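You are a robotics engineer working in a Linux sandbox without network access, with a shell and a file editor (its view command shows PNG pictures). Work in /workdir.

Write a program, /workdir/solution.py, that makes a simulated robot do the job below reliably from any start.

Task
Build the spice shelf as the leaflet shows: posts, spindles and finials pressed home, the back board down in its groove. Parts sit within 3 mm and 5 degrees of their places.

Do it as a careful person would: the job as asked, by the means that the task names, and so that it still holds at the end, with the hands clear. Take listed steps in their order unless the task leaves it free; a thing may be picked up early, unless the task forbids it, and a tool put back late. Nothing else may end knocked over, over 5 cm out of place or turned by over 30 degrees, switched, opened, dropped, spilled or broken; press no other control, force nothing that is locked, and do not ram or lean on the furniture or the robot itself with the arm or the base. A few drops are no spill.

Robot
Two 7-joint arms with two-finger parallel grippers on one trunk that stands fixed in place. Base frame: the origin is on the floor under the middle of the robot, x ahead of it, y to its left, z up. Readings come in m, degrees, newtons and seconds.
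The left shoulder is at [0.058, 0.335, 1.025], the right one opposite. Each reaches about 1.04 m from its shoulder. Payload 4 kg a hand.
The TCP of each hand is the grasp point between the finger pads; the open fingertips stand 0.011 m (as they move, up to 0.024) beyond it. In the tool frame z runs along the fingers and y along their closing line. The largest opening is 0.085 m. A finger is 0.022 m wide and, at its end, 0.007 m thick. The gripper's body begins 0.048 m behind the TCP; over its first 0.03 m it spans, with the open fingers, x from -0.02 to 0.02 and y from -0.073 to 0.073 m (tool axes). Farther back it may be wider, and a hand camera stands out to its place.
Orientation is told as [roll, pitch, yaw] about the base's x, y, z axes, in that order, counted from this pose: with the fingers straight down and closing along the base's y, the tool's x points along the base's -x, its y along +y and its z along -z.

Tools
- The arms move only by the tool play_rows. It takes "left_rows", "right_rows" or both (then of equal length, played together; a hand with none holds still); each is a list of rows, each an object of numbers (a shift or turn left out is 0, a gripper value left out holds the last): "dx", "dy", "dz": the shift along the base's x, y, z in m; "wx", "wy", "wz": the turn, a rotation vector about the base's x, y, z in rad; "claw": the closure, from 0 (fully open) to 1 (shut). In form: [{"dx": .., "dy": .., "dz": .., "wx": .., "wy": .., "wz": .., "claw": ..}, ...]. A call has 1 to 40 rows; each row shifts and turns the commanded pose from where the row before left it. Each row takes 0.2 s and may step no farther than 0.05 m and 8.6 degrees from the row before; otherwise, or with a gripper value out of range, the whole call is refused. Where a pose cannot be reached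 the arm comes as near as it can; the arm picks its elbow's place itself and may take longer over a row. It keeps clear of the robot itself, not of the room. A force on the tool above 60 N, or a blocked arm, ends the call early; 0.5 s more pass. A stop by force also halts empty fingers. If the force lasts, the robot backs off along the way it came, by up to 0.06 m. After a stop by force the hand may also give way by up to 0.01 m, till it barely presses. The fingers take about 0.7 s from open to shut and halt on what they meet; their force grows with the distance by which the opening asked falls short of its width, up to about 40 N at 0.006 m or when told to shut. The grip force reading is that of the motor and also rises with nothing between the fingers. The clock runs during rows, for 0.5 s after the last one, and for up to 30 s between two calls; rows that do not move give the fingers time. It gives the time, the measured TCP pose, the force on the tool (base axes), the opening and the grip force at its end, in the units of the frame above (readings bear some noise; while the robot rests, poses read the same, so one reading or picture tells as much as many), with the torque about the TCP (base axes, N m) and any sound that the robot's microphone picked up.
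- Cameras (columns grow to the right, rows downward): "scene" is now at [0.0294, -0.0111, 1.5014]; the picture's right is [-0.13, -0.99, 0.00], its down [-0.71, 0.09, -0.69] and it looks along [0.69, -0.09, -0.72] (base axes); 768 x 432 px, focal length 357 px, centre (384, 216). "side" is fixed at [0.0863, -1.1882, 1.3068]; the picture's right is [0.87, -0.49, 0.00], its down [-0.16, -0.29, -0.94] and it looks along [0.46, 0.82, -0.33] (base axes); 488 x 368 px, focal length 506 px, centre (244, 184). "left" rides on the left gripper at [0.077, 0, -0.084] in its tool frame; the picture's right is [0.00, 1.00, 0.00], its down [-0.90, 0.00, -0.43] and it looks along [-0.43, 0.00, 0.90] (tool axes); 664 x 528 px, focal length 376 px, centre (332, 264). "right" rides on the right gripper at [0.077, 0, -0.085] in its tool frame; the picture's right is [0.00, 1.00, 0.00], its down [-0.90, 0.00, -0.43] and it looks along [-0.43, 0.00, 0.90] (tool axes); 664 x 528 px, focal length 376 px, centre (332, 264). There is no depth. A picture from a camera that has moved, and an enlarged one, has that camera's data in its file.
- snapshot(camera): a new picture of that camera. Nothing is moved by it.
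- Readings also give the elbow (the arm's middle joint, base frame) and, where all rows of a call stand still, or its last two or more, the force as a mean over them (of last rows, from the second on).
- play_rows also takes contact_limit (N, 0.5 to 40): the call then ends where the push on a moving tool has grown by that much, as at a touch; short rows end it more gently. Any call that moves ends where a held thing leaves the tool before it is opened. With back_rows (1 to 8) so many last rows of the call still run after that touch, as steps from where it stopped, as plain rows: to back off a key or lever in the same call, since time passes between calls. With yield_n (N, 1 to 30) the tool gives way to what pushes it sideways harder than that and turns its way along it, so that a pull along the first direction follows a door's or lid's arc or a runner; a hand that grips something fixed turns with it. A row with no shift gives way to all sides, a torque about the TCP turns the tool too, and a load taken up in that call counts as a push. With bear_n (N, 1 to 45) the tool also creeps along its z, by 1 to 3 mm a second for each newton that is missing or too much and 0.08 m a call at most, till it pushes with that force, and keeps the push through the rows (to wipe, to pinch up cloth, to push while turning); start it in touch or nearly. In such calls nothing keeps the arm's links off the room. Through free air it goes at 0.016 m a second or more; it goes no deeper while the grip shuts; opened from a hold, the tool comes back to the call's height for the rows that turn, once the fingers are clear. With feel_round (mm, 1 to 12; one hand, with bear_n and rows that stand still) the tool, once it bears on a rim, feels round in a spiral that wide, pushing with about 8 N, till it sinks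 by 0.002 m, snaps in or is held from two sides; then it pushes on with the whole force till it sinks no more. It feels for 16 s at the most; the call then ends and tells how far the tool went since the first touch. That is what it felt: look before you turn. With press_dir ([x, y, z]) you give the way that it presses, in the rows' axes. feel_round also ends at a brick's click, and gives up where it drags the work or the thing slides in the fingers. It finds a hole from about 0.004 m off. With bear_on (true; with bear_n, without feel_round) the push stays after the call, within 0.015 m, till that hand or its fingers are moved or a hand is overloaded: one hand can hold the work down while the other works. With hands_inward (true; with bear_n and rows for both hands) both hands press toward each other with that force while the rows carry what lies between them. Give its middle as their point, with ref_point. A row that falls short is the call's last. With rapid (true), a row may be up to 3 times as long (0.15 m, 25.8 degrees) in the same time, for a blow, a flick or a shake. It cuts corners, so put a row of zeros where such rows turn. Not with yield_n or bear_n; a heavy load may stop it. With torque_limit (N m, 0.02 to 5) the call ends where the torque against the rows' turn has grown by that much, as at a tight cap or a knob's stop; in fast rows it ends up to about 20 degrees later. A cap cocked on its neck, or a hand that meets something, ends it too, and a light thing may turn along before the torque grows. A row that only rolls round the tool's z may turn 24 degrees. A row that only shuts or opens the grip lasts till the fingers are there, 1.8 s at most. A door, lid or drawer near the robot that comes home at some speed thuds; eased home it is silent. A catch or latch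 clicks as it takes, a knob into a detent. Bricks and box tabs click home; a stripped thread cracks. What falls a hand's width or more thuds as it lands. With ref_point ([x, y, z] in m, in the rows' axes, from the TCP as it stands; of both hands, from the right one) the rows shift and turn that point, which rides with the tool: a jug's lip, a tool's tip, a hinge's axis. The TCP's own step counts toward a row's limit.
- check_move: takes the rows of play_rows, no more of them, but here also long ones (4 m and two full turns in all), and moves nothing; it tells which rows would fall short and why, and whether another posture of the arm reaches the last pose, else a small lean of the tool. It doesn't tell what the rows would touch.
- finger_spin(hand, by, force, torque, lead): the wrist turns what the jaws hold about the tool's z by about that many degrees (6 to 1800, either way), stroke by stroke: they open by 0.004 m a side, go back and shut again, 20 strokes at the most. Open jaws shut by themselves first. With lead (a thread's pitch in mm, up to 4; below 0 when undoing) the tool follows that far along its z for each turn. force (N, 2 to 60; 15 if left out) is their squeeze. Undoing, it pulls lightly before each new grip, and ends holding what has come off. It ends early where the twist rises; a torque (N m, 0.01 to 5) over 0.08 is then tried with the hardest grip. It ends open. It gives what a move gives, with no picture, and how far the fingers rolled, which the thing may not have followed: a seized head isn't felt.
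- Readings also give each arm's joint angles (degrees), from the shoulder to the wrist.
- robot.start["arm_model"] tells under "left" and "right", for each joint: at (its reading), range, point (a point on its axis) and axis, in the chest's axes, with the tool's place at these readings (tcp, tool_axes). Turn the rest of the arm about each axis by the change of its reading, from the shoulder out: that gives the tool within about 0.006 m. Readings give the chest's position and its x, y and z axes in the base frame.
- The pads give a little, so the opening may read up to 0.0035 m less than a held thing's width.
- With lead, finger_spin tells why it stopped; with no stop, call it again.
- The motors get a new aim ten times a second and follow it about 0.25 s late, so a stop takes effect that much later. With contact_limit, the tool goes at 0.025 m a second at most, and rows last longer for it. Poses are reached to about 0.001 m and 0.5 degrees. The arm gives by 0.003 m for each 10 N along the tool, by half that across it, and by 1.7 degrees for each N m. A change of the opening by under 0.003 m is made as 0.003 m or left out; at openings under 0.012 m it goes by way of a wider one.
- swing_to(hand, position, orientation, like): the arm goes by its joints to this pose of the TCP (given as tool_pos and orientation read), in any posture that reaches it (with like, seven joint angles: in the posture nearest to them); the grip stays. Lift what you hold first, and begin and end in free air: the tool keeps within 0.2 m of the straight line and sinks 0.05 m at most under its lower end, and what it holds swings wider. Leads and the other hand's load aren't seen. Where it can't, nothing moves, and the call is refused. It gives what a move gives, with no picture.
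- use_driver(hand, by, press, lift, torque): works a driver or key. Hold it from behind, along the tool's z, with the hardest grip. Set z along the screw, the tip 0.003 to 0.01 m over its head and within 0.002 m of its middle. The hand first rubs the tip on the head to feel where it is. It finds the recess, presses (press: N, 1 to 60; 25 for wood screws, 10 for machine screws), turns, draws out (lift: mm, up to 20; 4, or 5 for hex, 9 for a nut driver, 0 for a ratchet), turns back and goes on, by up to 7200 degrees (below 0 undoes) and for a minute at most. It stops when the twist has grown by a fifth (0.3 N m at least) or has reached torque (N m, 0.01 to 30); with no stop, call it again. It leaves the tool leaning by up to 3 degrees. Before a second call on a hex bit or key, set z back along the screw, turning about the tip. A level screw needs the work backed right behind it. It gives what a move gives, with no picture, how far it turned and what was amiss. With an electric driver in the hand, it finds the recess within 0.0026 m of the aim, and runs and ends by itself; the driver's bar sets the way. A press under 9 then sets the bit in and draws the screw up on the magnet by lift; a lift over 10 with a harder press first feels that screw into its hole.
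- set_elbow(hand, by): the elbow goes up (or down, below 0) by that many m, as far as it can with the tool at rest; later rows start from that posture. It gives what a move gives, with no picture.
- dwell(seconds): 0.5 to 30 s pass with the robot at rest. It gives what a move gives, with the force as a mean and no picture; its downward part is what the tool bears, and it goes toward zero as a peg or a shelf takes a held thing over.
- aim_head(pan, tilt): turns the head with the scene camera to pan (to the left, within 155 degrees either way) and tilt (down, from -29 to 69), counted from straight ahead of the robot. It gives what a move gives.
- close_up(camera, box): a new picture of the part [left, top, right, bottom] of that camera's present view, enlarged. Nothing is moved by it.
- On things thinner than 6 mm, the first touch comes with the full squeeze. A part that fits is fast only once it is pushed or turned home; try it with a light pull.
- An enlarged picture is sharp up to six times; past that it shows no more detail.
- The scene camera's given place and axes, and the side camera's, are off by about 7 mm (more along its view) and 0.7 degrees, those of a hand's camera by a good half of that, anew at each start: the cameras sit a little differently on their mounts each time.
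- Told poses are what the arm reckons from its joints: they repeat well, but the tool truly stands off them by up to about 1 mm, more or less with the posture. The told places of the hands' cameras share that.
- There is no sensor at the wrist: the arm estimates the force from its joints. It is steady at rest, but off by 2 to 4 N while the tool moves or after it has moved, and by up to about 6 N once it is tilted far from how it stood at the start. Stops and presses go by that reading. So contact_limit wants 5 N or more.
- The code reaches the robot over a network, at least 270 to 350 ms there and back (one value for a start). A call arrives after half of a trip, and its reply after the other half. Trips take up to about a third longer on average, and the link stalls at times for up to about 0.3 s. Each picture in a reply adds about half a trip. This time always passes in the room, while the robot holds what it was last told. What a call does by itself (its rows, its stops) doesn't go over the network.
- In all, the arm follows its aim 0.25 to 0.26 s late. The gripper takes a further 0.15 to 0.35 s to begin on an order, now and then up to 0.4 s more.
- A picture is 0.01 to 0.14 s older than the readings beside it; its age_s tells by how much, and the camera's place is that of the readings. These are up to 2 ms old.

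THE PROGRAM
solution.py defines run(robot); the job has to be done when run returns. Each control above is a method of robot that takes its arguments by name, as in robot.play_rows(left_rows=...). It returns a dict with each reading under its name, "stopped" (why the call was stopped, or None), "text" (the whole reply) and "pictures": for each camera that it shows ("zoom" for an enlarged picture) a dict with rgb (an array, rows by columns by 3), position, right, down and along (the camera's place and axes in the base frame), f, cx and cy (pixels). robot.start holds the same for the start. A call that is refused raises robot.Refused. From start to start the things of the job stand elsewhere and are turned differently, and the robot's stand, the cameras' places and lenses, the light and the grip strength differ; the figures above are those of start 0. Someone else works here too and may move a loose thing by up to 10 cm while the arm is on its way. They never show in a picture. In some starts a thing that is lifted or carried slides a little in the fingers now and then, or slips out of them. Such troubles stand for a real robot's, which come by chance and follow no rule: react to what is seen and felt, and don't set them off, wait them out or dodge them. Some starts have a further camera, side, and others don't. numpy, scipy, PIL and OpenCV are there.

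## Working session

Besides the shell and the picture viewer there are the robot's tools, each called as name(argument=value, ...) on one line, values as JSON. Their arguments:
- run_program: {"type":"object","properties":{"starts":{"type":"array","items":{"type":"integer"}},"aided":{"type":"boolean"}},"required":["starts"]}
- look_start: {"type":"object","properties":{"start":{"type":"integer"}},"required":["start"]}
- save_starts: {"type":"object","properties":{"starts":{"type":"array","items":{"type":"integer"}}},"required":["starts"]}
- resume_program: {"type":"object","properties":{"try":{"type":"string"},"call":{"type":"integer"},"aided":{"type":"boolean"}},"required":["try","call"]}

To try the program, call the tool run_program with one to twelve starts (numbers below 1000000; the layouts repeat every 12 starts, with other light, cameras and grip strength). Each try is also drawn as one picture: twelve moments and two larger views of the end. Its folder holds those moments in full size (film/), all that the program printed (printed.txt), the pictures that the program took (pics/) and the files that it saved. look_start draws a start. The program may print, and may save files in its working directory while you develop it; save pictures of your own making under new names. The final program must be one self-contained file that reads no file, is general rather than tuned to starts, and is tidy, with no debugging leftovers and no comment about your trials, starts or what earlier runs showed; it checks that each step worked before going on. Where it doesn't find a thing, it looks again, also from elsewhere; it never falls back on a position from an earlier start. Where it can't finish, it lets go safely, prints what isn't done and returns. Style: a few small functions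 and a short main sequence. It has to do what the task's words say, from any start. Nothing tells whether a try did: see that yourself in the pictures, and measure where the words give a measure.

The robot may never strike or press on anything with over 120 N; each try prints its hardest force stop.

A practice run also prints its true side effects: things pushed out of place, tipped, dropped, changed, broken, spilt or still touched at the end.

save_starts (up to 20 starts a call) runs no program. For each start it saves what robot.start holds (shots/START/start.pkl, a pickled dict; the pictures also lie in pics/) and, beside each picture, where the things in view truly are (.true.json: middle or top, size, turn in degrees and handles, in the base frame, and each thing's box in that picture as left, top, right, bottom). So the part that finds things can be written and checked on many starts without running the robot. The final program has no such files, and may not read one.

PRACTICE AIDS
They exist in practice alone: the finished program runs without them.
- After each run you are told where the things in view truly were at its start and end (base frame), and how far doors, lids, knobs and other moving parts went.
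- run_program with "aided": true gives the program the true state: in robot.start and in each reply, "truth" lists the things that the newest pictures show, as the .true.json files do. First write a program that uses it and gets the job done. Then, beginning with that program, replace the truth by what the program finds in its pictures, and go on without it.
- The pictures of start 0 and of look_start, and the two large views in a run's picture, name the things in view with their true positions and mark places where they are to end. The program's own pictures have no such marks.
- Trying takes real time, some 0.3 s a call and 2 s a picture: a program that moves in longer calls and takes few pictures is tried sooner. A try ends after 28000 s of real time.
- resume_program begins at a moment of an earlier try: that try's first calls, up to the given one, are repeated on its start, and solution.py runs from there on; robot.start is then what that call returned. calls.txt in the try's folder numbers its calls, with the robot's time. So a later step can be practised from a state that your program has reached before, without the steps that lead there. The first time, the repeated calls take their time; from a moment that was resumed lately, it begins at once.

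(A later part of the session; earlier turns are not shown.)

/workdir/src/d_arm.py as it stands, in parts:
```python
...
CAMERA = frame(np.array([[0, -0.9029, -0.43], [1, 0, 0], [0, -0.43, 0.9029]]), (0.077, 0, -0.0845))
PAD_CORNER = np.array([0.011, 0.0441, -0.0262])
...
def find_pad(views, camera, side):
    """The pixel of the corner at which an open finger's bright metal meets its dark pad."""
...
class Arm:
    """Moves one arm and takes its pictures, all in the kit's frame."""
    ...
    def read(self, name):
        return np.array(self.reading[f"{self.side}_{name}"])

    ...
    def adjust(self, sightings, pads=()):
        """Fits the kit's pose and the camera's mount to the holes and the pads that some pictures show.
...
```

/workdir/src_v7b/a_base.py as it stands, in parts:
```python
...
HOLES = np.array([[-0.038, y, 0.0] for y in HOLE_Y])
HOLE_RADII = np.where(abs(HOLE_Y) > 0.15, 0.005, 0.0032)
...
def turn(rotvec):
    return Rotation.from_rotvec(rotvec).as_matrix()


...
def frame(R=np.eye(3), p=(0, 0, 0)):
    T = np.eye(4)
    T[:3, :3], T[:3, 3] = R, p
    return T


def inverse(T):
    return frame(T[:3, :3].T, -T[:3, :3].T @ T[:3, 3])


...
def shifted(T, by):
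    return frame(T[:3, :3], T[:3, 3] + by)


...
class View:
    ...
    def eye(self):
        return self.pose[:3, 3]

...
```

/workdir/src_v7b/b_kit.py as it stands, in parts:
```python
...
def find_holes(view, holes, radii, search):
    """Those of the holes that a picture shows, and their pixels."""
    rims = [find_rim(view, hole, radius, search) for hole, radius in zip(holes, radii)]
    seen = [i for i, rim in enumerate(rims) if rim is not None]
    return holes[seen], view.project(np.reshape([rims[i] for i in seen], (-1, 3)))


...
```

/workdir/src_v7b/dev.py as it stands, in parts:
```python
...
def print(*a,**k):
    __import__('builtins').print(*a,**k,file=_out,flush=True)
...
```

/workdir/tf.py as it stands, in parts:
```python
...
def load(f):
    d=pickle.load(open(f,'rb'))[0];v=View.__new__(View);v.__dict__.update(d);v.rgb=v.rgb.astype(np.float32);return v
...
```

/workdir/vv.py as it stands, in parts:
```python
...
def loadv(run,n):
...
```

```bash
cd /workdir && cat src/g_steps.py
```

```text
# ---------------------------------------------------------------- taking and leaving

def close_in(bench, plan):
    """Brings the hand over a part and sees just where that is, from above if need be; False if it has moved off."""
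    part, view = plan.part, bench.approach(plan)
    found = bench.locate(part, bench.register(view) if part.built else view)
    if not found and (view := bench.look_down(part.middle, 0.24)):
        found = bench.locate(part, view) and plan.picking() is not None and bench.approach(plan)
    if found and plan.picking() is not None:
        return True
    bench.forget(part, part.middle)
    return False


def descend(plan):
    """Brings the fingers down to a part; False if it has moved off or something is in their way."""
    arm, tool = plan.arm, plan.picking()
    return (tool is not None and arm.move(arm.within_reach(withdrawn(tool, 0.03)), speed=0.1)
            and arm.move(tool, loaded=plan.holds.width == 0, contact_limit=10))


def take(plan, slack=0.003):
    """Grips a part; False if it isn't in the fingers."""
    arm, part, planned = plan.arm, plan.part, inverse(plan.pick) @ plan.start
    if descend(plan):
        arm.grip(0)
        if plan.holds.width - slack < arm.width < np.ptp(apply(planned, part.kind.solids)[..., 1]) + slack:
            seen = inverse(arm.pose) @ part.pose
            arm.load, arm.picked = part, arm.pose
            arm.hold = shifted(planned, (part.kind.middle(seen) - part.kind.middle(planned)) * (1, 0, 1))
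            print('  took', round(arm.width * 1e3, 1), mm(arm.hold[:3, 3])) #dev
            return True
    arm.tried.append(plan.pick)
    arm.grip(plan.holds.opening)
    arm.rise()
    return False


def let_go(arm):
    arm.load = None
    arm.grip(min(arm.width + 0.012, OPEN))
    arm.rise()


def lay(bench, arm, tool):
    """Sets the held part down with the tool at a pose."""
    bench.travel(arm, shifted(tool, 0.025 * Z))
    arm.move(tool, contact_limit=6)
    let_go(arm)


def put_back(bench, arm):
    lay(bench, arm, arm.picked)


def shove(bench, plan):
    """Pushes a part along with the shut fingers; on top of it they roll it, which takes twice the way."""
    arm = plan.arm
    if descend(plan):
        stroke = (plan.place - plan.pick)[:3, 3] * (2 if (arm.pose - arm.aim)[2, 3] > 0.002 else 1)
        print('  stroke', mm(stroke), mm((arm.pose - arm.aim)[:3, 3])) #dev
        arm.move(arm.within_reach(shifted(arm.aim, stroke + 0.003 * unit(stroke))), contact_limit=8)
    arm.rise()
    bench.forget(plan.part, plan.goal[:3, 3])


def move_rail(bench, *places):
    """Lays the rail at one of some places, if it can be gripped, and sees where it has come to lie."""
    if plan := bench.plan_rail(places):
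        bench.register(bench.approach(plan))
        try:
            if take(plan, slack=0.0105):
                lay(bench, plan.arm, plan.placing())
        except Dropped:
            let_go(plan.arm)
    bench.find_rail()


def leave_built(plan):
    plan.part.built, plan.part.pose = True, plan.goal
    let_go(plan.arm)


# ---------------------------------------------------------------- posts, spindles and finials

def cleared(bench, arm, pose):
    """A pose raised till the hand and its load have room there."""
    while room(arm.within_reach(pose)[None], arm.balls, bench.others(arm.load)) < 0.012:
        pose = shifted(pose, 0.005 * Z)
    return pose


def skirt_holder(bench, arm):
    """Carries a part from behind the posts' holder round its end: falling on its edge, it would roll off the tray."""
    x, y, _ = arm.load.middle
    if x > 0.035 and y < -0.23:
        bench.travel(arm, cleared(bench, arm, shifted(arm.pose, (np.clip(x, 0.08, 0.1) - x, -0.21 - y, 0))))


def overlook(bench, plan):
    """A pose over a part's place, as far back as it takes for the camera to see that past the fingers."""
    tool = plan.placing()
    for back in np.arange(0.015, 0.09, 0.005):
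        pose = shifted(tool, 0.025 * Z - back * unit(tool[:3, 0] * (1, 1, 0)))
        seen = apply(inverse(pose @ CAMERA), plan.goal[:3, 3] + plan.part.kind.pin * Z)
        if seen[1] < -0.1 * seen[2]:
            break
    return cleared(bench, plan.arm, pose)


def enter(bench, plan, radius):
    """Brings the held part into its hole or onto its pin, feeling round if need be; True if it is there."""
    arm = plan.arm
    arm.look() #dev
    bench.travel(arm, overlook(bench, plan))
    bench.register(arm.look())
    note(arm) #dev
    tool, arm.heard = plan.placing(), ""
    bench.travel(arm, shifted(tool, 0.017 * Z))
    arm.move(shifted(tool, -0.008 * Z), contact_limit=7)
    print('  touch', mm(arm.pose[:3, 3] - tool[:3, 3])) #dev

    def inside():
        return arm.snapped or arm.pose[2, 3] < tool[2, 3] + 0.004

    if not inside():
        arm.push(7, tool[2, 3] + 0.004)
    return inside() or arm.feel(10, radius) or inside()


def tamp(bench, part):
    """Presses a part home from above with the shut fingers, if it is seen in its place; True if it is home."""
    seat, plan = part.pose, bench.direct(part, top_holds(part.kind), part.pose)
    if plan is None:
        raise Unfinished(f"a {part.kind.name} can't be pressed home")
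    if not close_in(bench, plan):
        return False
    arm, top = plan.arm, plan.pick[2, 3]
    arm.move(shifted(plan.pick, 0.012 * Z), speed=0.07)
    arm.heard = ""
    arm.move(shifted(plan.pick, -0.006 * Z), contact_limit=7)
    print('  tamp', mm(arm.pose[:3, 3] - plan.pick[:3, 3])) #dev
    part.pose, home = seat, arm.push(35, top - 0.003) or abs(arm.pose[2, 3] - top) < 0.002
    print('  tamped', mm(arm.pose[:3, 3] - plan.pick[:3, 3]), arm.snapped) #dev
    arm.rise()
    if not home:
        bench.forget(part, part.middle)
    return home


def press(bench, plan):
    """Presses the held part home, and from above if it slides in the fingers; True if it is home."""
    inside = any(enter(bench, plan, radius) for radius in (4, 8))
    snapped = plan.arm.push(30 if inside else 20, plan.placing()[2, 3] - 0.0025)
    print('  pressed', mm((plan.arm.pose - plan.placing())[:3, 3]), snapped) #dev
    if not (inside or snapped):
        put_back(bench, plan.arm)
        bench.forget(plan.part, plan.part.middle)
        return False
    leave_built(plan)
    return snapped or tamp(bench, plan.part)


def options(bench, parts, seat):
    """Plans for loose parts, the plainest first: to grip one, to do so with the rail moved aside, to free one."""
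    yield from (bench.plan(part, seat) for part in parts)
    if not bench.rail.built and apart(bench.rail, parts) < 0.03:
        move_rail(bench, *((-0.18, -0.172, -0.124) if bench.rail.middle[0] > -0.15 else (-0.11, -0.1)))
        yield from (bench.plan(part, seat) for part in parts)
    yield from map(bench.plan_shove, parts)
    yield from map(bench.plan_rake, parts)


def choose(bench, kind, seat):
    """The plan for a loose part of a kind: one that is in the seat's way, else the nearest, the front row first."""
    bench.search(kind, closely=kind is not FINIAL)
    bench.search(kind)
    if bench.missing(kind) or any(part.middle[0] > 0.145 for part in bench.loose(kind)):
        bench.search_behind(kind)
    parts = sorted(bench.loose(kind), key=lambda part: abs(part.middle[1] - seat[1, 3]) + part.middle[0] / 2)
    parts = [part for part in parts if apart(Part(kind, seat), [part]) < 0.002] or parts
    if plan := next(filter(None, options(bench, parts, seat)), None):
        return plan
    raise Unfinished(f"no {kind.name} can be {'gripped' if parts else 'found'}")


def advance(bench, plan, seat):
    """Shoves a part, lays it elsewhere or builds it in, as the plan has it; True if it is then home."""
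    if plan.holds.width == 0:
        shove(bench, plan)
    elif not take(plan):
        bench.forget(plan.part, plan.part.middle)
    else:
        skirt_holder(bench, plan.arm)
        if plan.goal is seat:
            return press(bench, plan)
        lay(bench, plan.arm, plan.placing())
        plan.part.pose = plan.goal
    return False


def fit_turned(bench, kind, point):
    """Finds a post, spindle or finial and presses it home at a point."""
    seat = kind.standing(point)
    for _ in range(20):
        plan = choose(bench, kind, seat)
        try:
            if close_in(bench, plan) and advance(bench, plan, seat):
                return
        except Dropped:
            bench.forget(plan.part, plan.arm.pose[:3, 3])
            let_go(plan.arm)
    raise Unfinished(f"a {kind.name} won't go in")


# ---------------------------------------------------------------- the rail

def seat_rail(bench, plan):
    """Takes the rail and lowers it over the pins; True if it has come down on the shoulders."""
    arm = plan.arm
    bench.use(arm)
    view = bench.look_down(np.array([-0.02, 0, 0.03]), 0.25)
    bench.follow(Evidence(view, SPINDLE_ROW).refine(np.eye(4)), view)
    bench.register(bench.approach(plan))
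    if not take(plan):
        return False
    tool = plan.placing()
    bench.travel(arm, shifted(tool, 0.035 * Z))
    arm.look() #dev
    note(arm) #dev
    arm.move(shifted(tool, 0.027 * Z), speed=0.05)
    arm.heard = ""
    arm.move(shifted(tool, -0.01 * Z), contact_limit=7)
    print('  touch', mm(arm.pose[:3, 3] - tool[:3, 3])) #dev
    if arm.pose[2, 3] > tool[2, 3] + 0.004:
        arm.feel(10, 3)
    arm.push(15, tool[2, 3] - 0.003)
    print('  pressed', mm(arm.pose[:3, 3] - tool[:3, 3]), arm.snapped) #dev
    if arm.pose[2, 3] > tool[2, 3] + 0.002:
        put_back(bench, arm)
        return False
    leave_built(plan)
    return True


def fit_rail(bench):
    """Puts the rail on; if it has fallen askew or into a corner, it is first laid on its rests again."""
    rail = bench.rail
    for _ in range(8):
        plan = rail.level and bench.direct(rail, RAIL_HOLDS, frame(p=RAIL_HOME))
        if not plan:
            move_rail(bench, -0.108, -0.118, -0.1)
            continue
        try:
            if seat_rail(bench, plan):
                return
        except Dropped:
            let_go(plan.arm)
        bench.find_rail()
    raise Unfinished("the rail won't go on")


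# ---------------------------------------------------------------- the back board

FREE_LEAN = np.radians(4.25)


def take_board(bench):
    """Lifts the back board out of its slot. Where it stands at the end of the arms' reach, it is
    leaned toward the robot as little as will do."""
    board = bench.board
    evidence = Evidence(bench.look_down(np.array([0.03, 0, 0.03])), BOARD)
    places = (evidence.refine(frame(p=p)) for p in (BOARD_REST, BOARD_HOME, 0.02 * X, 0.078 * X + TRAY * Z))
    if (standing := next(filter(evidence.accepts, places), None)) is None:
        raise Unfinished("the back board isn't seen standing")
    print('  board', mm(standing[:3, 3]), np.degrees(rotvec(standing[:3, :3])).round(2)) #dev
    for lean in np.radians([0, 3] + list(np.arange(5, 11, 0.25))):
        free = pivoted(standing, -min(lean, FREE_LEAN) * Y, standing[:3, 3] + 0.01 * Z)
        board.pose = pivoted(free, -max(lean - FREE_LEAN, 0) * Y, apply(free, 0.075 * Z))
        if plan := bench.direct(board, BOARD_HOLDS, frame(p=BOARD_HOME)):
            break
    else:
        raise Unfinished("the back board is out of reach")
    print('  lean', np.degrees(lean)) #dev
    bench.approach(plan)
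    if take(plan):
        if plan.arm.pull(0.026 * free[:3, 2], 12):
            return plan
        let_go(plan.arm)
    board.pose = standing
    return None


def slot_board(bench, arm):
    """Feels the held board into the groove, one corner first; True if it went down all the way."""
    flat = frame(p=(0.02, 0, 0)) @ inverse(arm.hold)
    bench.travel(arm, shifted(flat, 0.015 * Z))
    arm.probe(-0.03 * Z, 10)
    print('  flat', mm(arm.pose[:3, 3] - flat[:3, 3])) #dev
    arm.hold = inverse(arm.pose) @ shifted(arm.held, -Z * arm.held[2, 3])
    corner = np.array([0.0335, 0.165, 0])

    def tipped(shift, lean, pitch):
        pose = pivoted(frame(p=BOARD_HOME * (1, 1, 0)), np.radians([-pitch, -lean, 0]), corner)
        return shifted(pose, shift) @ inverse(arm.hold)

    arm.move(shifted(arm.pose, 0.012 * Z), tipped((0.003, -0.012, 0.008), 6, 2.5), speed=0.05)
    arm.look() #dev
    note(arm) #dev
    arm.move(tipped((0.003, -0.012, -0.003), 6, 2.5), tipped((-0.004, -0.012, -0.0035), 6, 2.5),
             tipped((-0.002, -0.012, -0.004), 6, 2.5), speed=0.01, loaded=True)
    arm.probe(0.027 * Y, 7)
    dy = (arm.aim - tipped((0, 0, 0), 6, 2.5))[1, 3]
    print('  wall', mm(dy)) #dev
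    arm.look() #dev
    arm.move(*(tipped((-0.002, dy + 0.001, -0.004), 6, pitch) for pitch in np.linspace(2.5, 0, 8)),
             *(tipped((0, dy, -0.004), lean, 0) for lean in (4, 2, 0)), speed=0.01, loaded=True)
    arm.probe(-0.02 * Z, 12)
    print('  depth', mm(arm.held[:3, 3]), np.degrees(rotvec(arm.held[:3, :3])).round(2)) #dev
    arm.look() #dev
    return arm.held[2, 3] < 0.002 - GROOVE_DEPTH and abs(arm.held[1, 3]) < 0.005


def fit_board(bench):
    for _ in range(4):
        try:
            if plan := take_board(bench):
                if not any(slot_board(bench, plan.arm) for _ in range(3)):
                    break
                return leave_built(plan)
        except Dropped:
            let_go(bench.busy)
    raise Unfinished("the back board won't go into its groove")
```

```bash
cd /workdir && head -130 runs/030_start767/log.txt | cut -c1-260
```

```text
kit 0.84 [ 0.72 -0.02  0.77]
    swing l t 9.3 p [-330.5  600.1  300. ] off [0. 0. 0.] [0. 0. 0.] F [-1.3  0.1  0.4] w 85.1 q [-42  14  -7  85   2  80   0]
    swing r t 17.4 p [-330.1 -560.1  299.8] off [0. 0. 0.] [0. 0. 0.] F [0.2 2.  0. ] w 85.1 q [-42  15  -7  85   2  80   1]
    play l t 22.7 p [-65.7  39.9 162.3] off [ 0. -1. -0.] [0.1 0.3 0. ] F [-0.8  1.1 -2.4] w 85.1 q [ 17  42 -20  74  20  46 -13]
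    view 1
  adjust [6] [0.7116 0.011  0.7716] -0.32 [-0. -0.  0.] 0.1 
    play l t 28.6 p [-65.2   6.  102.1] off [0.7 0.7 1.2] [-0.  -0.2 -0.2] F [0.8 1.5 0.6] w 85.1 q [ 44  56  11  53  17  70 -93]
    view 2
  adjust [6, 4] [0.7151 0.0098 0.7718] -0.33 [-0.5 -3.1 -0.1] 0.27 
    play l t 35.7 p [-38.9  62.3 101.2] off [0.3 0.5 0.3] [ 0.  -0.4  0.3] F [-0.8  1.1 -0.4] w 85.1 q [ -4  64 -47  50  18  71  76]
    view 3
  adjust [6, 4, 5] [0.7151 0.0101 0.7691] -0.22 [-0.5 -3.7  2.5] 0.31 
  adjust [6, 4, 5] [0.7152 0.0102 0.7695] -0.09 [-0.4 -3.5  2.1] 0.3 CAL
    play l t 42.1 p [-326.   569.8  300.3] off [-0.   0.5 -0.2] [-0.  -0.3 -0.2] F [ 1.4  0.2 -0.9] w 85.1 q [-46  15 -12  85   3  80   0]
    play r t 47.3 p [-65.8 -41.5 161.7] off [-0.  -0.8 -0.7] [ 0.3 -0.1 -0.3] F [-1.9  1.  -0.7] w 85.1 q [ 16  40 -20  77  20  44 -13]
    view 4
  adjust [6] [0.7144 0.009  0.7675] -0.26 [-0.  0. -0.] 0.1 
    play r t 53.1 p [-38.  -61.1 101. ] off [-0.   0.5  0.2] [ 0.  -0.1  0.1] F [0.2 2.3 1.1] w 85.1 q [ -2  67 -50  47  22  73  75]
    view 5
  adjust [6, 6] [0.7157 0.008  0.7671] -0.25 [ 1.2 -0.4  0. ] 0.2 
    play r t 60.4 p [-66.6  -4.8 102.2] off [0.2 1.3 1.3] [0.1 0.1 0.1] F [-0.3 -0.5  0.6] w 85.1 q [ 42  59   4  48  22  73 -94]
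    view 6
  adjust [6, 6, 5] [0.7158 0.0085 0.7646] -0.26 [ 3.  -1.1  2.7] 0.49 
  adjust [6, 6, 5] [0.7157 0.0087 0.77  ] 0.11 [ 1.4 -0.4 -2.8] 1.14 CAL
    play r t 64.8 p [ -41.3 -302.4  173.3] off [ 0.2 -0.3  0.5] [ 0.  -0.1  0.2] F [ 0.2 -0.2 -1.1] w 85.1 q [-12  33 -23  90  23  36 -17]
    view 7
  holes 2
  follow [-0.7 -0.4] -0.01
   rail holes 2 [-110.    0.   -6.]
      peak post [244.5 144.5] 2.01
      q post [  80.8 -226.2   -8. ] [ 0.37 -0.93  0.  ] 0.88 0.45
      peak post [497.5 204.5] 1.63
      q post [  50.3 -430.7  -20. ] [ 0.97 -0.23  0.  ] 0.83 0.41
      peak post [218.5 275.5] 1.37
      q post [ -22.7 -212.8   -8. ] [ 1.   -0.02  0.  ] 0.97 0.14
      peak post [222.5 217.5] 1.31
      q post [  23.3 -212.9   -8. ] [-1.   -0.01  0.  ] 0.96 0.13
      peak post [203.5 179.5] 1.14
      q post [  52.1 -194.9   -8. ] [0.3  0.95 0.  ] 0.68 0.18
      peak post [185.5 212.5] 1.13
      q post [  22.9 -187.9    5. ] [-0.05  0.88  0.48] 0.26 0.27
      peak post [234.5 247.5] 1.01
      q post [ -12.3 -209.1   -8. ] [-1.    0.07  0.  ] 0.98 0.1
      peak post [171.5 175.5] 1.0
      q post [  50.3 -182.7    8.4] [ 0.05 -0.87 -0.49] 0.38 0.19
      peak post [190.5 314.5] 0.87
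      q post [ -52.2 -195.3   -8. ] [-0.29  0.96  0.  ] 0.44 0.16
      peak post [ 59.5 174.5] 0.81
      q post [ 42.7 -97.6  10. ] [0.02 1.   0.  ] -0.0 0.35
  SEEN 7 post None [  55. -432.  -20.] err [  3.  -8. -12.] 0
      peak finial [264.5 374.5] 1.81
      q finial [ -96.2 -251.9   -7.2] [0. 0. 1.] 0.88 0.53
      peak finial [318.5 404.5] 1.77
      q finial [-118.1 -297.9   -7.2] [0. 0. 1.] 0.9 0.51
FOUND post [  80.8 -226.2   -8. ] [ 0.37 -0.93  0.  ]
FOUND post [  50.3 -430.7  -20. ] [ 0.97 -0.23  0.  ]
FOUND finial [ -96.2 -251.9   -7.2] [0. 0. 1.]
FOUND finial [-118.1 -297.9   -7.2] [0. 0. 1.]
PLAN post right relay w76 cost 7.8 part [  81. -226.   -8.] [ 0.37 -0.93  0.  ] 
   pick p[  84 -230    1] tilt 20 az 22 cam az 22 z 0.3 | place p[ -75 -365    0] tilt 0 az 0 cam az -2 z 0.0 | hold [ -5.  -38.    8.1]
    grip r t 73.9 p [ -40.6 -301.9  173.4] off [0.  0.  0.1] [ 0.  -0.  -0.1] F [ 0.4 -0.5 -1.2] w 85.1 q [-12  33 -23  90  23  36 -17]
    play r t 76.8 p [  84.3 -230.5   50.7] off [-0.2 -0.2 -0.6] [-0.1  0.1 -0.2] F [-0.9  1.3 -0.8] w 85.1 q [ -4  62 -27  55  25  48   2]
    view 8 | post [  83 -230   -8] tilt 90
      q post [  80.7 -226.6   -8. ] [ 0.37 -0.93  0.  ] 0.74 0.47
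  shift [-0.  -0.4  0. ]
  shift [-0.  -0.4  0. ]
    play r t 78.8 p [  84.4 -230.2   30.4] off [-0.1  0.5 -0.9] [-0.1 -0.   0.3] F [ 0.7  1.1 -0.5] w 85.1 q [ -4  63 -27  56  25  46   3]
    play r t 81.2 p [  84.5 -231.6    2.8] off [ 0.  -0.9  1.5] [-0.1 -0.1 -0.3] F [0.7 0.1 1.2] w 85.1 q [ -4  65 -26  57  26  43   2]
    grip r t 83.2 p [  85.  -231.1    2.4] off [ 0.5  0.5 -0.4] [0.2 0.2 0.1] F [-0.3  1.4 -1.3] w 76.0 q [ -4  65 -26  57  25  43   2]
  took 76.0 [ -5.7 -38.    9. ]
    play r t 88.2 p [ -74.2 -365.3   25. ] off [ 0.3  0.1 -1. ] [0.2 0.2 0.1] F [0.2 1.6 0.9] w 76.0 q [-13  53 -20  74  20  56 -12]
    play r t 90.4 p [ -74.8 -365.3    1.5] off [-0.3  0.1  0.5] [ 0.2 -0.2 -0. ] F [0.  1.8 1.2] w 76.0 q [-13  55 -20  75  20  53 -13]
    grip r t 91.8 p [ -74.8 -365.3    1.7] off [0.  0.  0.2] [0. 0. 0.] F [0.2 1.9 1. ] w 84.7 q [-13  55 -20  75  20  53 -13]
    play r t 93.8 p [ -74.4 -365.3   72.1] off [0.4 0.2 0.4] [-0.  -0.1  0. ] F [-0.2  1.5 -1.2] w 84.7 q [-14  49 -21  72  18  61 -11]
PLAN post right direct w20 cost 3.1 part [ -80. -360.   -8.] [-0.03 -1.    0.  ] 
   pick p[ -80 -372   10] tilt 30 az 88 cam az -92 z -0.5 | place p[-52 150  36] tilt 60 az 40 cam az 40 z 0.9 | hold [-29.6  -0.   38. ]
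    grip r t 96.0 p [ -74.6 -365.4   71.8] off [-0.2 -0.1 -0.3] [ 0.   0.1 -0. ] F [ 0.1  1.5 -1.3] w 31.2 q [-14  49 -21  72  18  61 -11]
    play r t 100.7 p [ -80.  -372.    59.1] off [ 0.4 -0.1 -1. ] [ 0.  0. -0.] F [-1.5  0.9  1.6] w 31.2 q [-26  55 -16  70 -18  65 -67]
    view 9 | post [ -71 -364   -8] tilt 90
      q post [ -69.8 -360.2   -8. ] [-0.02 -1.    0.  ] 0.94 0.49
  shift [10.2 -0.2  0. ]
    play r t 106.3 p [-102.9 -360.2  189.7] off [-1.4 -1.  -1.1] [-0.  -0.   0.1] F [ 0.8  0.5 -1.2] w 31.2 q [-19  24 -23 100  19  33 -15]
    grip r t 108.3 p [-102.9 -360.2  189.5] off [ 0.   0.  -0.2] [0.  0.1 0. ] F [ 0.5  0.5 -1.4] w 85.1 q [-19  24 -23 100  19  33 -15]
    view 10
  holes 1
  follow [-0.5  0. ] 0.0
   rail holes 1 [-109.7   -0.2   -6. ]
      peak post [330.5 264.5] 2.09
      q post [ -69.4 -360.9   -8. ] [-0.03 -1.    0.  ] 0.93 0.47
      peak post [147.5 196.5] 1.32
      q post [ -11.3 -211.4   -8. ] [-1.   -0.01  0.  ] 0.92 0.15
      peak post [147.5 155.5] 1.29
      q post [  23.9 -212.4   -8. ] [-1.    0.03  0.  ] 0.96 0.13
      peak post [ 95.5 119.5] 1.13
      q post [  43.7 -194.     3.3] [-0.12  0.9   0.43] 0.37 0.2
      peak post [394.5 116.5] 1.08
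      q post [  50.7 -415.2   -8. ] [ 0.97 -0.22  0.  ] 0.57 0.26
      peak post [128.5 123.5] 1.07
      q post [  50.2 -197.1   -8. ] [0.35 0.94 0.  ] 0.62 0.16
      peak post [110.5 153.5] 1.05
      q post [  23.6 -194.5    3.3] [-0.02  0.9   0.43] 0.29 0.19
      peak post [140.5 227.5] 1.01
      q post [ -13.  -209.5   -8. ] [-0.96  0.27  0.  ] 0.88 0.1
      peak post [127.5 319.5] 0.97
      q post [-110.2 -188.1   -8. ] [0.05 1.   0.  ] 0.46 0.16
      peak post [123.5 253.5] 0.84
      q post [ -51.4 -192.5   -8. ] [-0.32  0.95  0.  ] 0.48 0.14
  likely [[-69, -361, -8]]
    play r t 116.8 p [-102.8 -442.3  115.2] off [-0.4  0.8  1.1] [-0.  -0.1 -0.3] F [-1.2  1.8  0.7] w 85.1 q [-65  73 -71  78  17  58  82]
    view 11
  holes 2
  follow [-0.7 -0.8] 0.0
   rail holes 1 [-109.7   -0.2   -6. ]
    play r t 122.0 p [-101.1 -360.7  140.9] off [ 0.3 -0.9  0.1] [0.3 0.3 0.2] F [-0.8  0.7 -0.8] w 85.1 q [-14  28 -15 104  16  25 -13]
    view 12
  holes 0
  holes 0
   rail holes 0 [-109.7   -0.2   -6. ]
    play r t 127.0 p [ -96.6 -276.   113.4] off [ 0.2  0.7 -0.7] [-0.3  0.1 -0.1] F [-1.2 -1.1  0.2] w 85.1 q [  49   55   35   81   26   60 -112]
    view 13
  holes 0
  holes 0
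   rail holes 0 [-109.7   -0.2   -6. ]
  SURVEY 13 3 [ -68. -360.   -8.] [-0.03 -1.    0.  ] [0.82 0.44] 0.243
PLAN post right direct w20 cost 3.2 part [ -68. -360.   -8.] [-0.03 -1.    0.  ] 
   pick p[ -69 -372   10] tilt 30 az 88 cam az -92 z -0.5 | place p[-52 150  36] tilt 60 az 40 cam az 40 z 0.9 | hold [-29.6  -0.   38. ]
    grip r t 132.6 p [ -96.6 -276.   113.6] off [0.  0.  0.2] [ 0.  -0.1  0.1] F [-1.2 -1.   0.2] w 31.2 q [  49   55   35   81   26   60 -112]
    play r t 136.8 p [ -68.1 -372.6   60.2] off [ 0.7 -0.8  0.1] [ 0.   0.1 -0.1] F [0.3 2.3 1.7] w 31.2 q [-21  56  -6  66 -25  69 -63]
    view 14 | post [ -69 -363   -8] tilt 90
      q post [ -68.6 -359.3   -8. ] [-0.03 -1.    0.  ] 0.93 0.48
```

```bash
cd /workdir && for d in runs/0{24,30}_start*; do echo "${d##*/}: $(grep CAL $d/log.txt | sed 's/  adjust//; s/ CAL/ |/' | tr -d '\n' | tr -s ' ')"; done; cat vv.py
```

```text
024_start600:  [9, 6, 8] [ 0.7153 -0.1297 0.7696] 0.09 [-1. -2.7 2. ] 0.37 | [9, 7, 8] [ 0.715 -0.13 0.7699] 0.17 [-0.7 2.9 1.6] 0.51 |
024_start601:  [8, 6, 7] [ 0.7148 -0.0297 0.7696] 0.09 [-2.9 -0.1 -3.2] 0.47 | [8, 7, 7] [ 0.7155 -0.0304 0.7702] -0.12 [-0.3 0.7 3.3] 0.5 |
024_start602:  [9, 6, 7] [ 0.7144 -0.0301 0.7699] 0.16 [-1.5 0.7 -0.7] 0.93 | [9, 7, 7] [ 0.7157 -0.0296 0.7705] 0.0 [-0.5 -4. 1.8] 0.88 |
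024_start603:  [8, 6, 6] [ 0.7152 -0.0301 0.7694] -0.16 [ 0.8 5.2 -5.4] 1.06 | [9, 7, 6] [ 0.7157 -0.0303 0.77 ] 0.11 [ 5. -5.7 -9.2] 1.15 |
024_start604:  [9, 6, 7] [ 0.7157 -0.0305 0.7703] 0.06 [-1.7 -0.4 1.6] 1.11 | [8, 7, 7] [ 0.7157 -0.0311 0.7697] 0.12 [-0.3 1.1 2.1] 0.79 |
024_start605:  [8, 6, 7] [0.5974 0.4838 0.7695] 44.63 [-2. 0. 5.7] 1.1 |
024_start606:  [9, 6, 7] [0.7155 0.0198 0.7694] 0.08 [ 1.9 1.5 -5.4] 0.73 | [8, 7, 6] [0.715 0.02 0.7697] 0.1 [-2.2 1.1 -3. ] 0.47 |
024_start607:  [8, 6, 7] [0.5976 0.4843 0.7698] 44.94 [-0.8 2.9 -4.9] 0.28 |
024_start608:  [9, 6, 7] [ 0.7151 -0.0796 0.7698] -0.01 [-3. -1.3 4.9] 0.5 | [9, 7, 8] [ 0.7151 -0.0791 0.7702] 0.09 [-0.9 -0.9 -2.8] 0.45 |
024_start609:  [9, 6, 7] [ 0.7148 -0.0299 0.7702] -0.1 [ 3. -1.5 2.2] 0.41 | [9, 7, 6] [ 0.7147 -0.0304 0.7683] 0.23 [-0.6 -0.2 -4.4] 0.82 |
024_start610:  [8, 6, 6] [ 0.715 -0.0301 0.7695] -0.03 [ 0.6 2.4 -9. ] 0.49 | [9, 7, 7] [ 0.7144 -0.0292 0.7706] 0.23 [ 0.5 0.3 -0.2] 0.27 |
024_start611:  [8, 6, 7] [ 0.7146 -0.0311 0.7699] 0.04 [ 0.9 -1. -2.6] 0.68 | [8, 7, 6] [ 0.7149 -0.0302 0.7696] 0.14 [-6.7 3.2 -3.8] 0.42 |
030_start760:  [9, 6, 7] [ 0.715 -0.0303 0.7699] 0.12 [-2.3 -1. 0.3] 0.64 | [9, 7, 7] [ 0.7153 -0.0302 0.7698] -0.04 [ 3.1 0.1 -0.3] 0.6 |
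030_start761:  [8, 6, 7] [0.5971 0.4851 0.7695] 45.11 [-1.4 -0. -4.4] 0.57 |
030_start762:  [9, 7, 6] [0.7153 0.0198 0.7697] 0.14 [-1.8 3.8 -9.3] 0.87 | [8, 7, 6] [0.7152 0.0199 0.7699] -0.05 [ 1.5 -0.8 -5.5] 0.38 |
030_start763:  [9, 6, 7] [0.5971 0.4842 0.7697] 45.05 [-4.7 -3.6 4.3] 0.58 |
030_start764:  [8, 6, 8] [ 0.7147 -0.0816 0.7698] -0.08 [ 2.2 -2. -3.4] 1.21 | [9, 7, 8] [ 0.7149 -0.0802 0.7698] -0.01 [2.6 2.1 1.2] 0.39 |
030_start765:  [9, 6, 7] [ 0.7154 -0.03 0.77 ] 0.07 [-3. -1. -6.] 0.52 | [8, 7, 7] [ 0.7165 -0.0295 0.7713] -0.25 [-0.6 1.2 -2.1] 3.27 | [9, 6, 6] [ 0.7167 -0.0293 0.7716] 0.02 [-1.1 1.1 -2.3] 2.53 | [8, 7, 7] [ 0.7168 -0.0296 0.7712] -0.35 [-0.8 1.2 -2.1] 2.8 |
030_start766:  [9, 7, 7] [ 0.7158 -0.0303 0.7704] 0.16 [2.4 3.7 3.4] 1.01 | [9, 7, 7] [ 0.7161 -0.0307 0.7707] -0.11 [-2.7 -2.3 1.9] 0.72 |
030_start767:  [6, 4, 5] [0.7152 0.0102 0.7695] -0.09 [-0.4 -3.5 2.1] 0.3 | [6, 6, 5] [0.7157 0.0087 0.77 ] 0.11 [ 1.4 -0.4 -2.8] 1.14 |
030_start768:  [9, 6, 8] [ 0.715 -0.1298 0.7698] 0.05 [-2.7 -6.1 -2.3] 0.39 | [9, 7, 8] [ 0.7159 -0.1306 0.7704] -0.02 [-2.8 -2.5 -4.5] 0.91 |
030_start769:  [8, 7, 7] [ 0.7156 -0.0308 0.7705] 0.07 [1.7 1.9 4.6] 0.57 | [9, 7, 7] [ 0.715 -0.0297 0.7696] 0.04 [ 3.9 2.8 -1.2] 0.51 |
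030_start770:  [9, 6, 7] [ 0.715 -0.03 0.7698] 0.12 [-0.4 -1.3 2.4] 0.31 | [8, 7, 7] [ 0.7145 -0.0301 0.7692] 0.07 [ 0.4 1.6 -0.2] 1.12 |
030_start771:  [9, 6, 7] [ 0.7147 -0.0313 0.7705] -0.23 [ 1.2 -2.4 -1.1] 0.73 | [8, 7, 7] [ 0.7141 -0.031 0.7693] 0.38 [-1.5 -1.1 6.1] 1.26 |
exec(open('/workdir/tl.py').read())
def loadv(run,n):
    d,side,kit,mount,pose,w,T=pickle.load(open(f'/workdir/runs/{run}/v/{n:03d}.pkl','rb'))
    v=mkview(d);v.side,v.kit,v.mount,v.tool,v.w,v.T=side,kit,mount,pose,w,T
    if v.tray_tint is not None and len(v.tray_tint)==2:
        if (run,side) not in _L:
            for m in range(1,200):
                d,s,k,mo,*_=pickle.load(open(f'/workdir/runs/{run}/v/{m:03d}.pkl','rb'))
                if s==side: break
            u=mkview(d);u.pose=inverse(kit)@u.told@mount;P=grid((-.095,-.15),(-.07,.15),TRAY,.003)
            _L[run,side]=np.median(u.sample(u.project(P),tints(u.rgb))[u.shows(P)],0)[0]
        v.tray_tint=np.r_[_L[run,side],v.tray_tint]
    return v
_L={}
if __name__=='__main__':
    cols,scale=int(sys.argv[1]),float(sys.argv[2]);ims=[]
    for a in sys.argv[3:]:
        run,ns=a.split(':')
        for n in ns.split(','):
            v=loadv(run,int(n));im=cv2.resize(v.rgb.astype(np.uint8),(int(664*scale),int(528*scale)),interpolation=cv2.INTER_AREA)
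            cv2.putText(im,f'{run[-7:]}:{n}',(4,14),0,.45,(255,255,0),1);ims.append(im)
    tile(ims,cols,'/workdir/pics/vv.png')
```

```bash
cd /workdir && cat tl.py && python3 vv.py 3 0.8 030_start767:1,2,3 030_start765:4,5,6
```

```text
import pickle,glob,sys
src=''.join(open(f).read() for f in sorted(glob.glob('/workdir/src/[a-z]_*.py')))+open('/workdir/src/dev.py').read()
exec(src)
from PIL import Image
def mkview(d):
    v=View.__new__(View);v.__dict__.update(d);v.rgb=v.rgb.astype(np.float32);return v
def load9(i):
    side,kit,mount,views,T=pickle.load(open(f'/workdir/runs/009_start{i}/views.pkl','rb'))
    out=[]
    for tag,d in views:
        v=mkview(d);v.pose=inverse(kit)@v.told@(np.eye(4) if tag=='scene' else mount);out.append(v)
    return side,kit,mount,out,T
def tile(ims,cols,fn):
    h=max(i.shape[0] for i in ims);w=max(i.shape[1] for i in ims);rows=-(-len(ims)//cols)
    W=np.zeros((h*rows,w*cols,3),np.uint8)
    for k,i in enumerate(ims):
        i=np.clip(i,0,255).astype(np.uint8)
        if i.ndim==2:i=np.dstack([i]*3)
        W[k//cols*h:k//cols*h+i.shape[0],k%cols*w:k%cols*w+i.shape[1]]=i
    Image.fromarray(W).save(fn)
def prep(v,mount,w=.085,tint=None):
    v.hidden=hand_mask(v,v.pose@inverse(CAMERA@mount),w);v.tray_tint=tint;v.scores=[]
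def traytint(v):
    P=np.concatenate([grid((-.095,-.15),(-.07,.15),TRAY,.003),grid((-.143,-.15),(-.128,.15),TRAY,.003)])
    return np.median(v.sample(v.project(P),tints(v.rgb))[v.shows(P)],0)[1:]
def draw(v,kind,T,im,col):
    w,m=covered(v,apply(T,kind.solids));m=(m>.5).astype(np.uint8);e=(cv2.dilate(m,np.ones((3,3),np.uint8))>m);im[w][e]=col
KINDS={'post':POST,'finial':FINIAL,'spindle':SPINDLE,'rail':RAIL,'back board':BOARD}
class Fake:
    def __init__(s,i): s.start=pickle.load(open(f'/workdir/shots/{i}/start.pkl','rb'))
def fakebench(i):
    side,kit,mount,views,T=pickle.load(open(f'/workdir/runs/009_start{i}/views.pkl','rb'))
    b=Bench.__new__(Bench);rb=Fake(i);b.arms=[Arm(rb,s,kit) for s in('left','right')];b.busy=b.arms[side=='right'];b.chance=np.random.default_rng(0)
    b.rail,b.board=Part(RAIL, frame(p=RAIL_REST)), Part(BOARD, frame(p=BOARD_REST))
    b.parts=[b.rail,b.board]+[Part(SPINDLE,SPINDLE.standing(p)) for p in SPINDLE_RESTS]
    b.parts+=[Part(KINDS[n],P) for n,P in pickle.load(open(f'/workdir/lay/lay{i}.pkl','rb'))]
    return b
```

View /workdir/pics/vv.png

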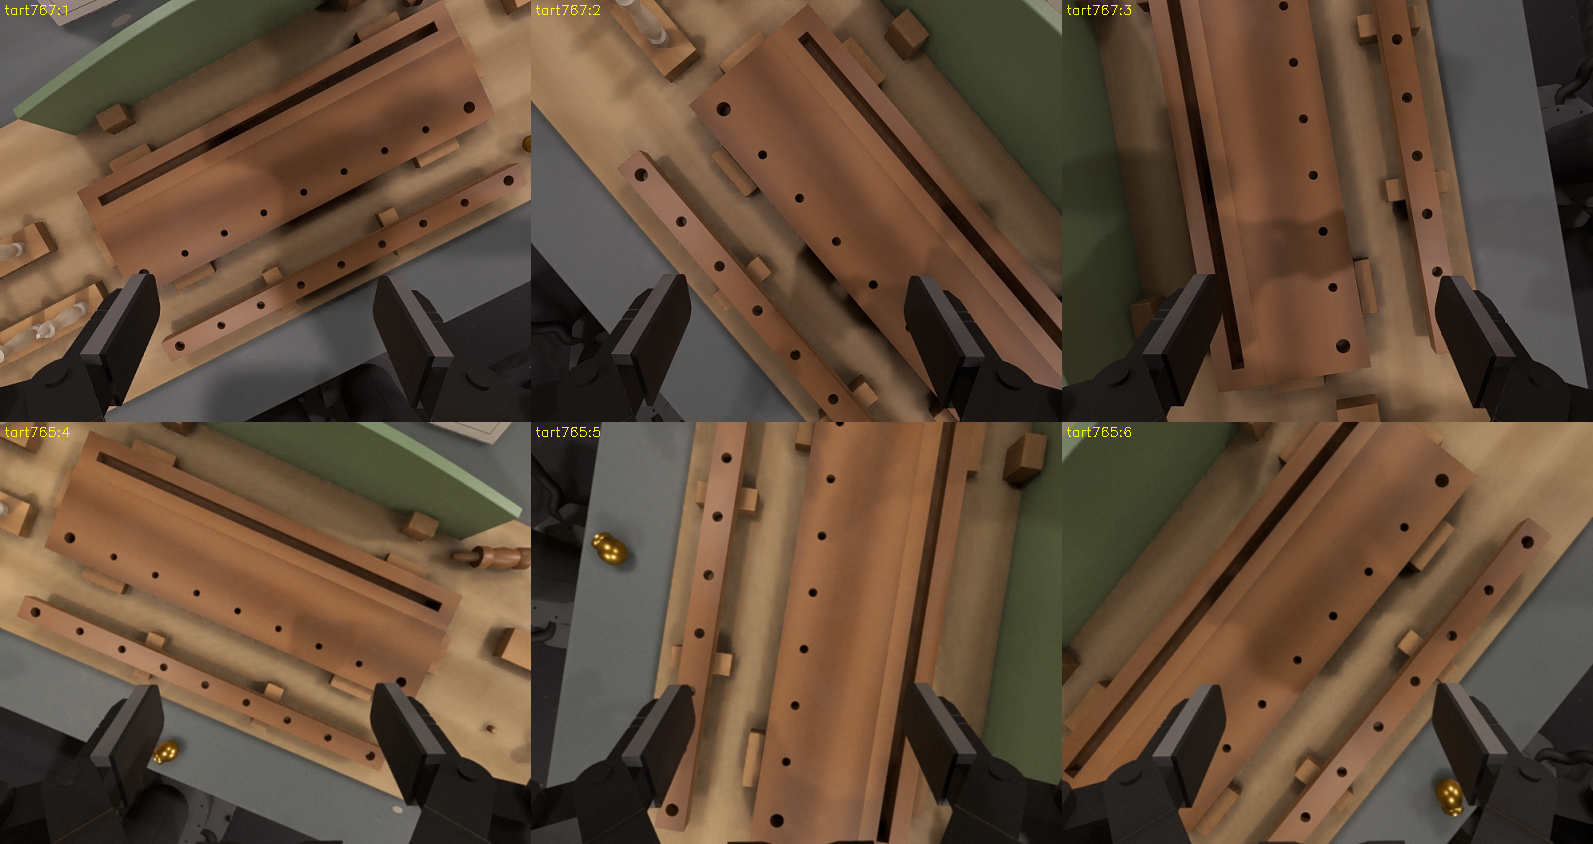

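```bash
cd /workdir
cat > tcal.py <<'E'
exec(open('/workdir/vv.py').read().split("if __name__")[0])
import re,os
# all recorded calibration triples
out=[]
for run in sorted(glob.glob('/workdir/runs/0[123]*_start*')):
    r=os.path.basename(run)
    if not os.path.exists(run+'/log.txt'): continue
    L=open(run+'/log.txt').read().split('\n');last=None
    for l in L:
        m=re.match(r'    view (\d+)',l)
        if m: last=int(m.group(1))
        if l.endswith('CAL') and last and os.path.exists(f'{run}/v/{last:03d}.pkl'):
            out.append((r,last,l))
print(len(out),len({o[0].split('start')[1] for o in out}))
pickle.dump(out,open('/tmp/cals.pkl','wb'))
import numpy as np
ms=np.array([float(o[2].split()[-2]) for o in out]);print(np.sort(ms)[-15:],np.median(ms))
for o in out:
    if float(o[2].split()[-2])>1.5: print(o)
E
python3 tcal.py; nproc
```

```text
255 122
[1.11 1.12 1.13 1.14 1.15 1.18 1.21 1.21 1.24 1.25 1.26 2.2  2.53 2.8  3.27] 0.51
('017_start204', 3, '  adjust [8, 6, 7] [ 0.7147 -0.1295  0.7768] 0.26 [ 1.8  7.9 -2.3] 2.2 CAL')
('030_start765', 6, '  adjust [8, 7, 7] [ 0.7165 -0.0295  0.7713] -0.25 [-0.6  1.2 -2.1] 3.27 CAL')
('030_start765', 9, '  adjust [9, 6, 6] [ 0.7167 -0.0293  0.7716] 0.02 [-1.1  1.1 -2.3] 2.53 CAL')
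('030_start765', 12, '  adjust [8, 7, 7] [ 0.7168 -0.0296  0.7712] -0.35 [-0.8  1.2 -2.1] 2.8 CAL')
2
```

```bash
cd /workdir && cat > tcal2.py <<'E'
exec(open('/workdir/vv.py').read().split("if __name__")[0])
import builtins
cals=pickle.load(open('/tmp/cals.pkl','rb'));seen=set();out=[]
def truekit(st):
    l=st%12
    if l in(5,7): return frame(turn(np.pi/4*Z),(0.5976,0.4842,0.77))
    return frame(p=(0.715,{0:-.13,8:-.08,6:.02}.get(l,-.03),.77))
for r,n,l in cals:
    st=int(r.split('start')[1])
    try: vs=[loadv(r,k) for k in(n-2,n-1,n)]
    except Exception as e: continue
    key=(st,vs[0].side,n>6)
    if key in seen and st!=765: continue
    seen.add(key)
    K=truekit(st);a=Arm.__new__(Arm);a.kit=K;a.mount=np.eye(4);S=[]
    pr=print;print=lambda *x,**k:None
    ok=True
    for v in vs:
        v.pose=inverse(a.kit)@v.told@a.mount
        S.append((v,*find_holes(v,HOLES,HOLE_RADII,.014)))
        if len(S[-1][1])<3: ok=False;break
        a.adjust(S)
    if ok:
        camera=CAMERA@shifted(a.mount,-Z*a.mount[2,3])
        pads=[(vs[-1],PAD_CORNER*(1,s,1),find_pad(vs,camera,s)) for s in(1,-1)]
    print=pr
    if not ok: print('few',r,n);continue
    out.append(dict(r=r,n=n,st=st,side=vs[0].side,K=K,f=vs[0].f,c=vs[0].centre,S=[(v.told,h,p) for v,h,p in S],pads=[(c,p) for _,c,p in pads]))
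pickle.dump(out,open('/tmp/cal2.pkl','wb'));print(len(out))
E
time python3 tcal2.py
```

```text
226
real	1m21.523s
user	1m17.924s
sys	0m2.923s
```

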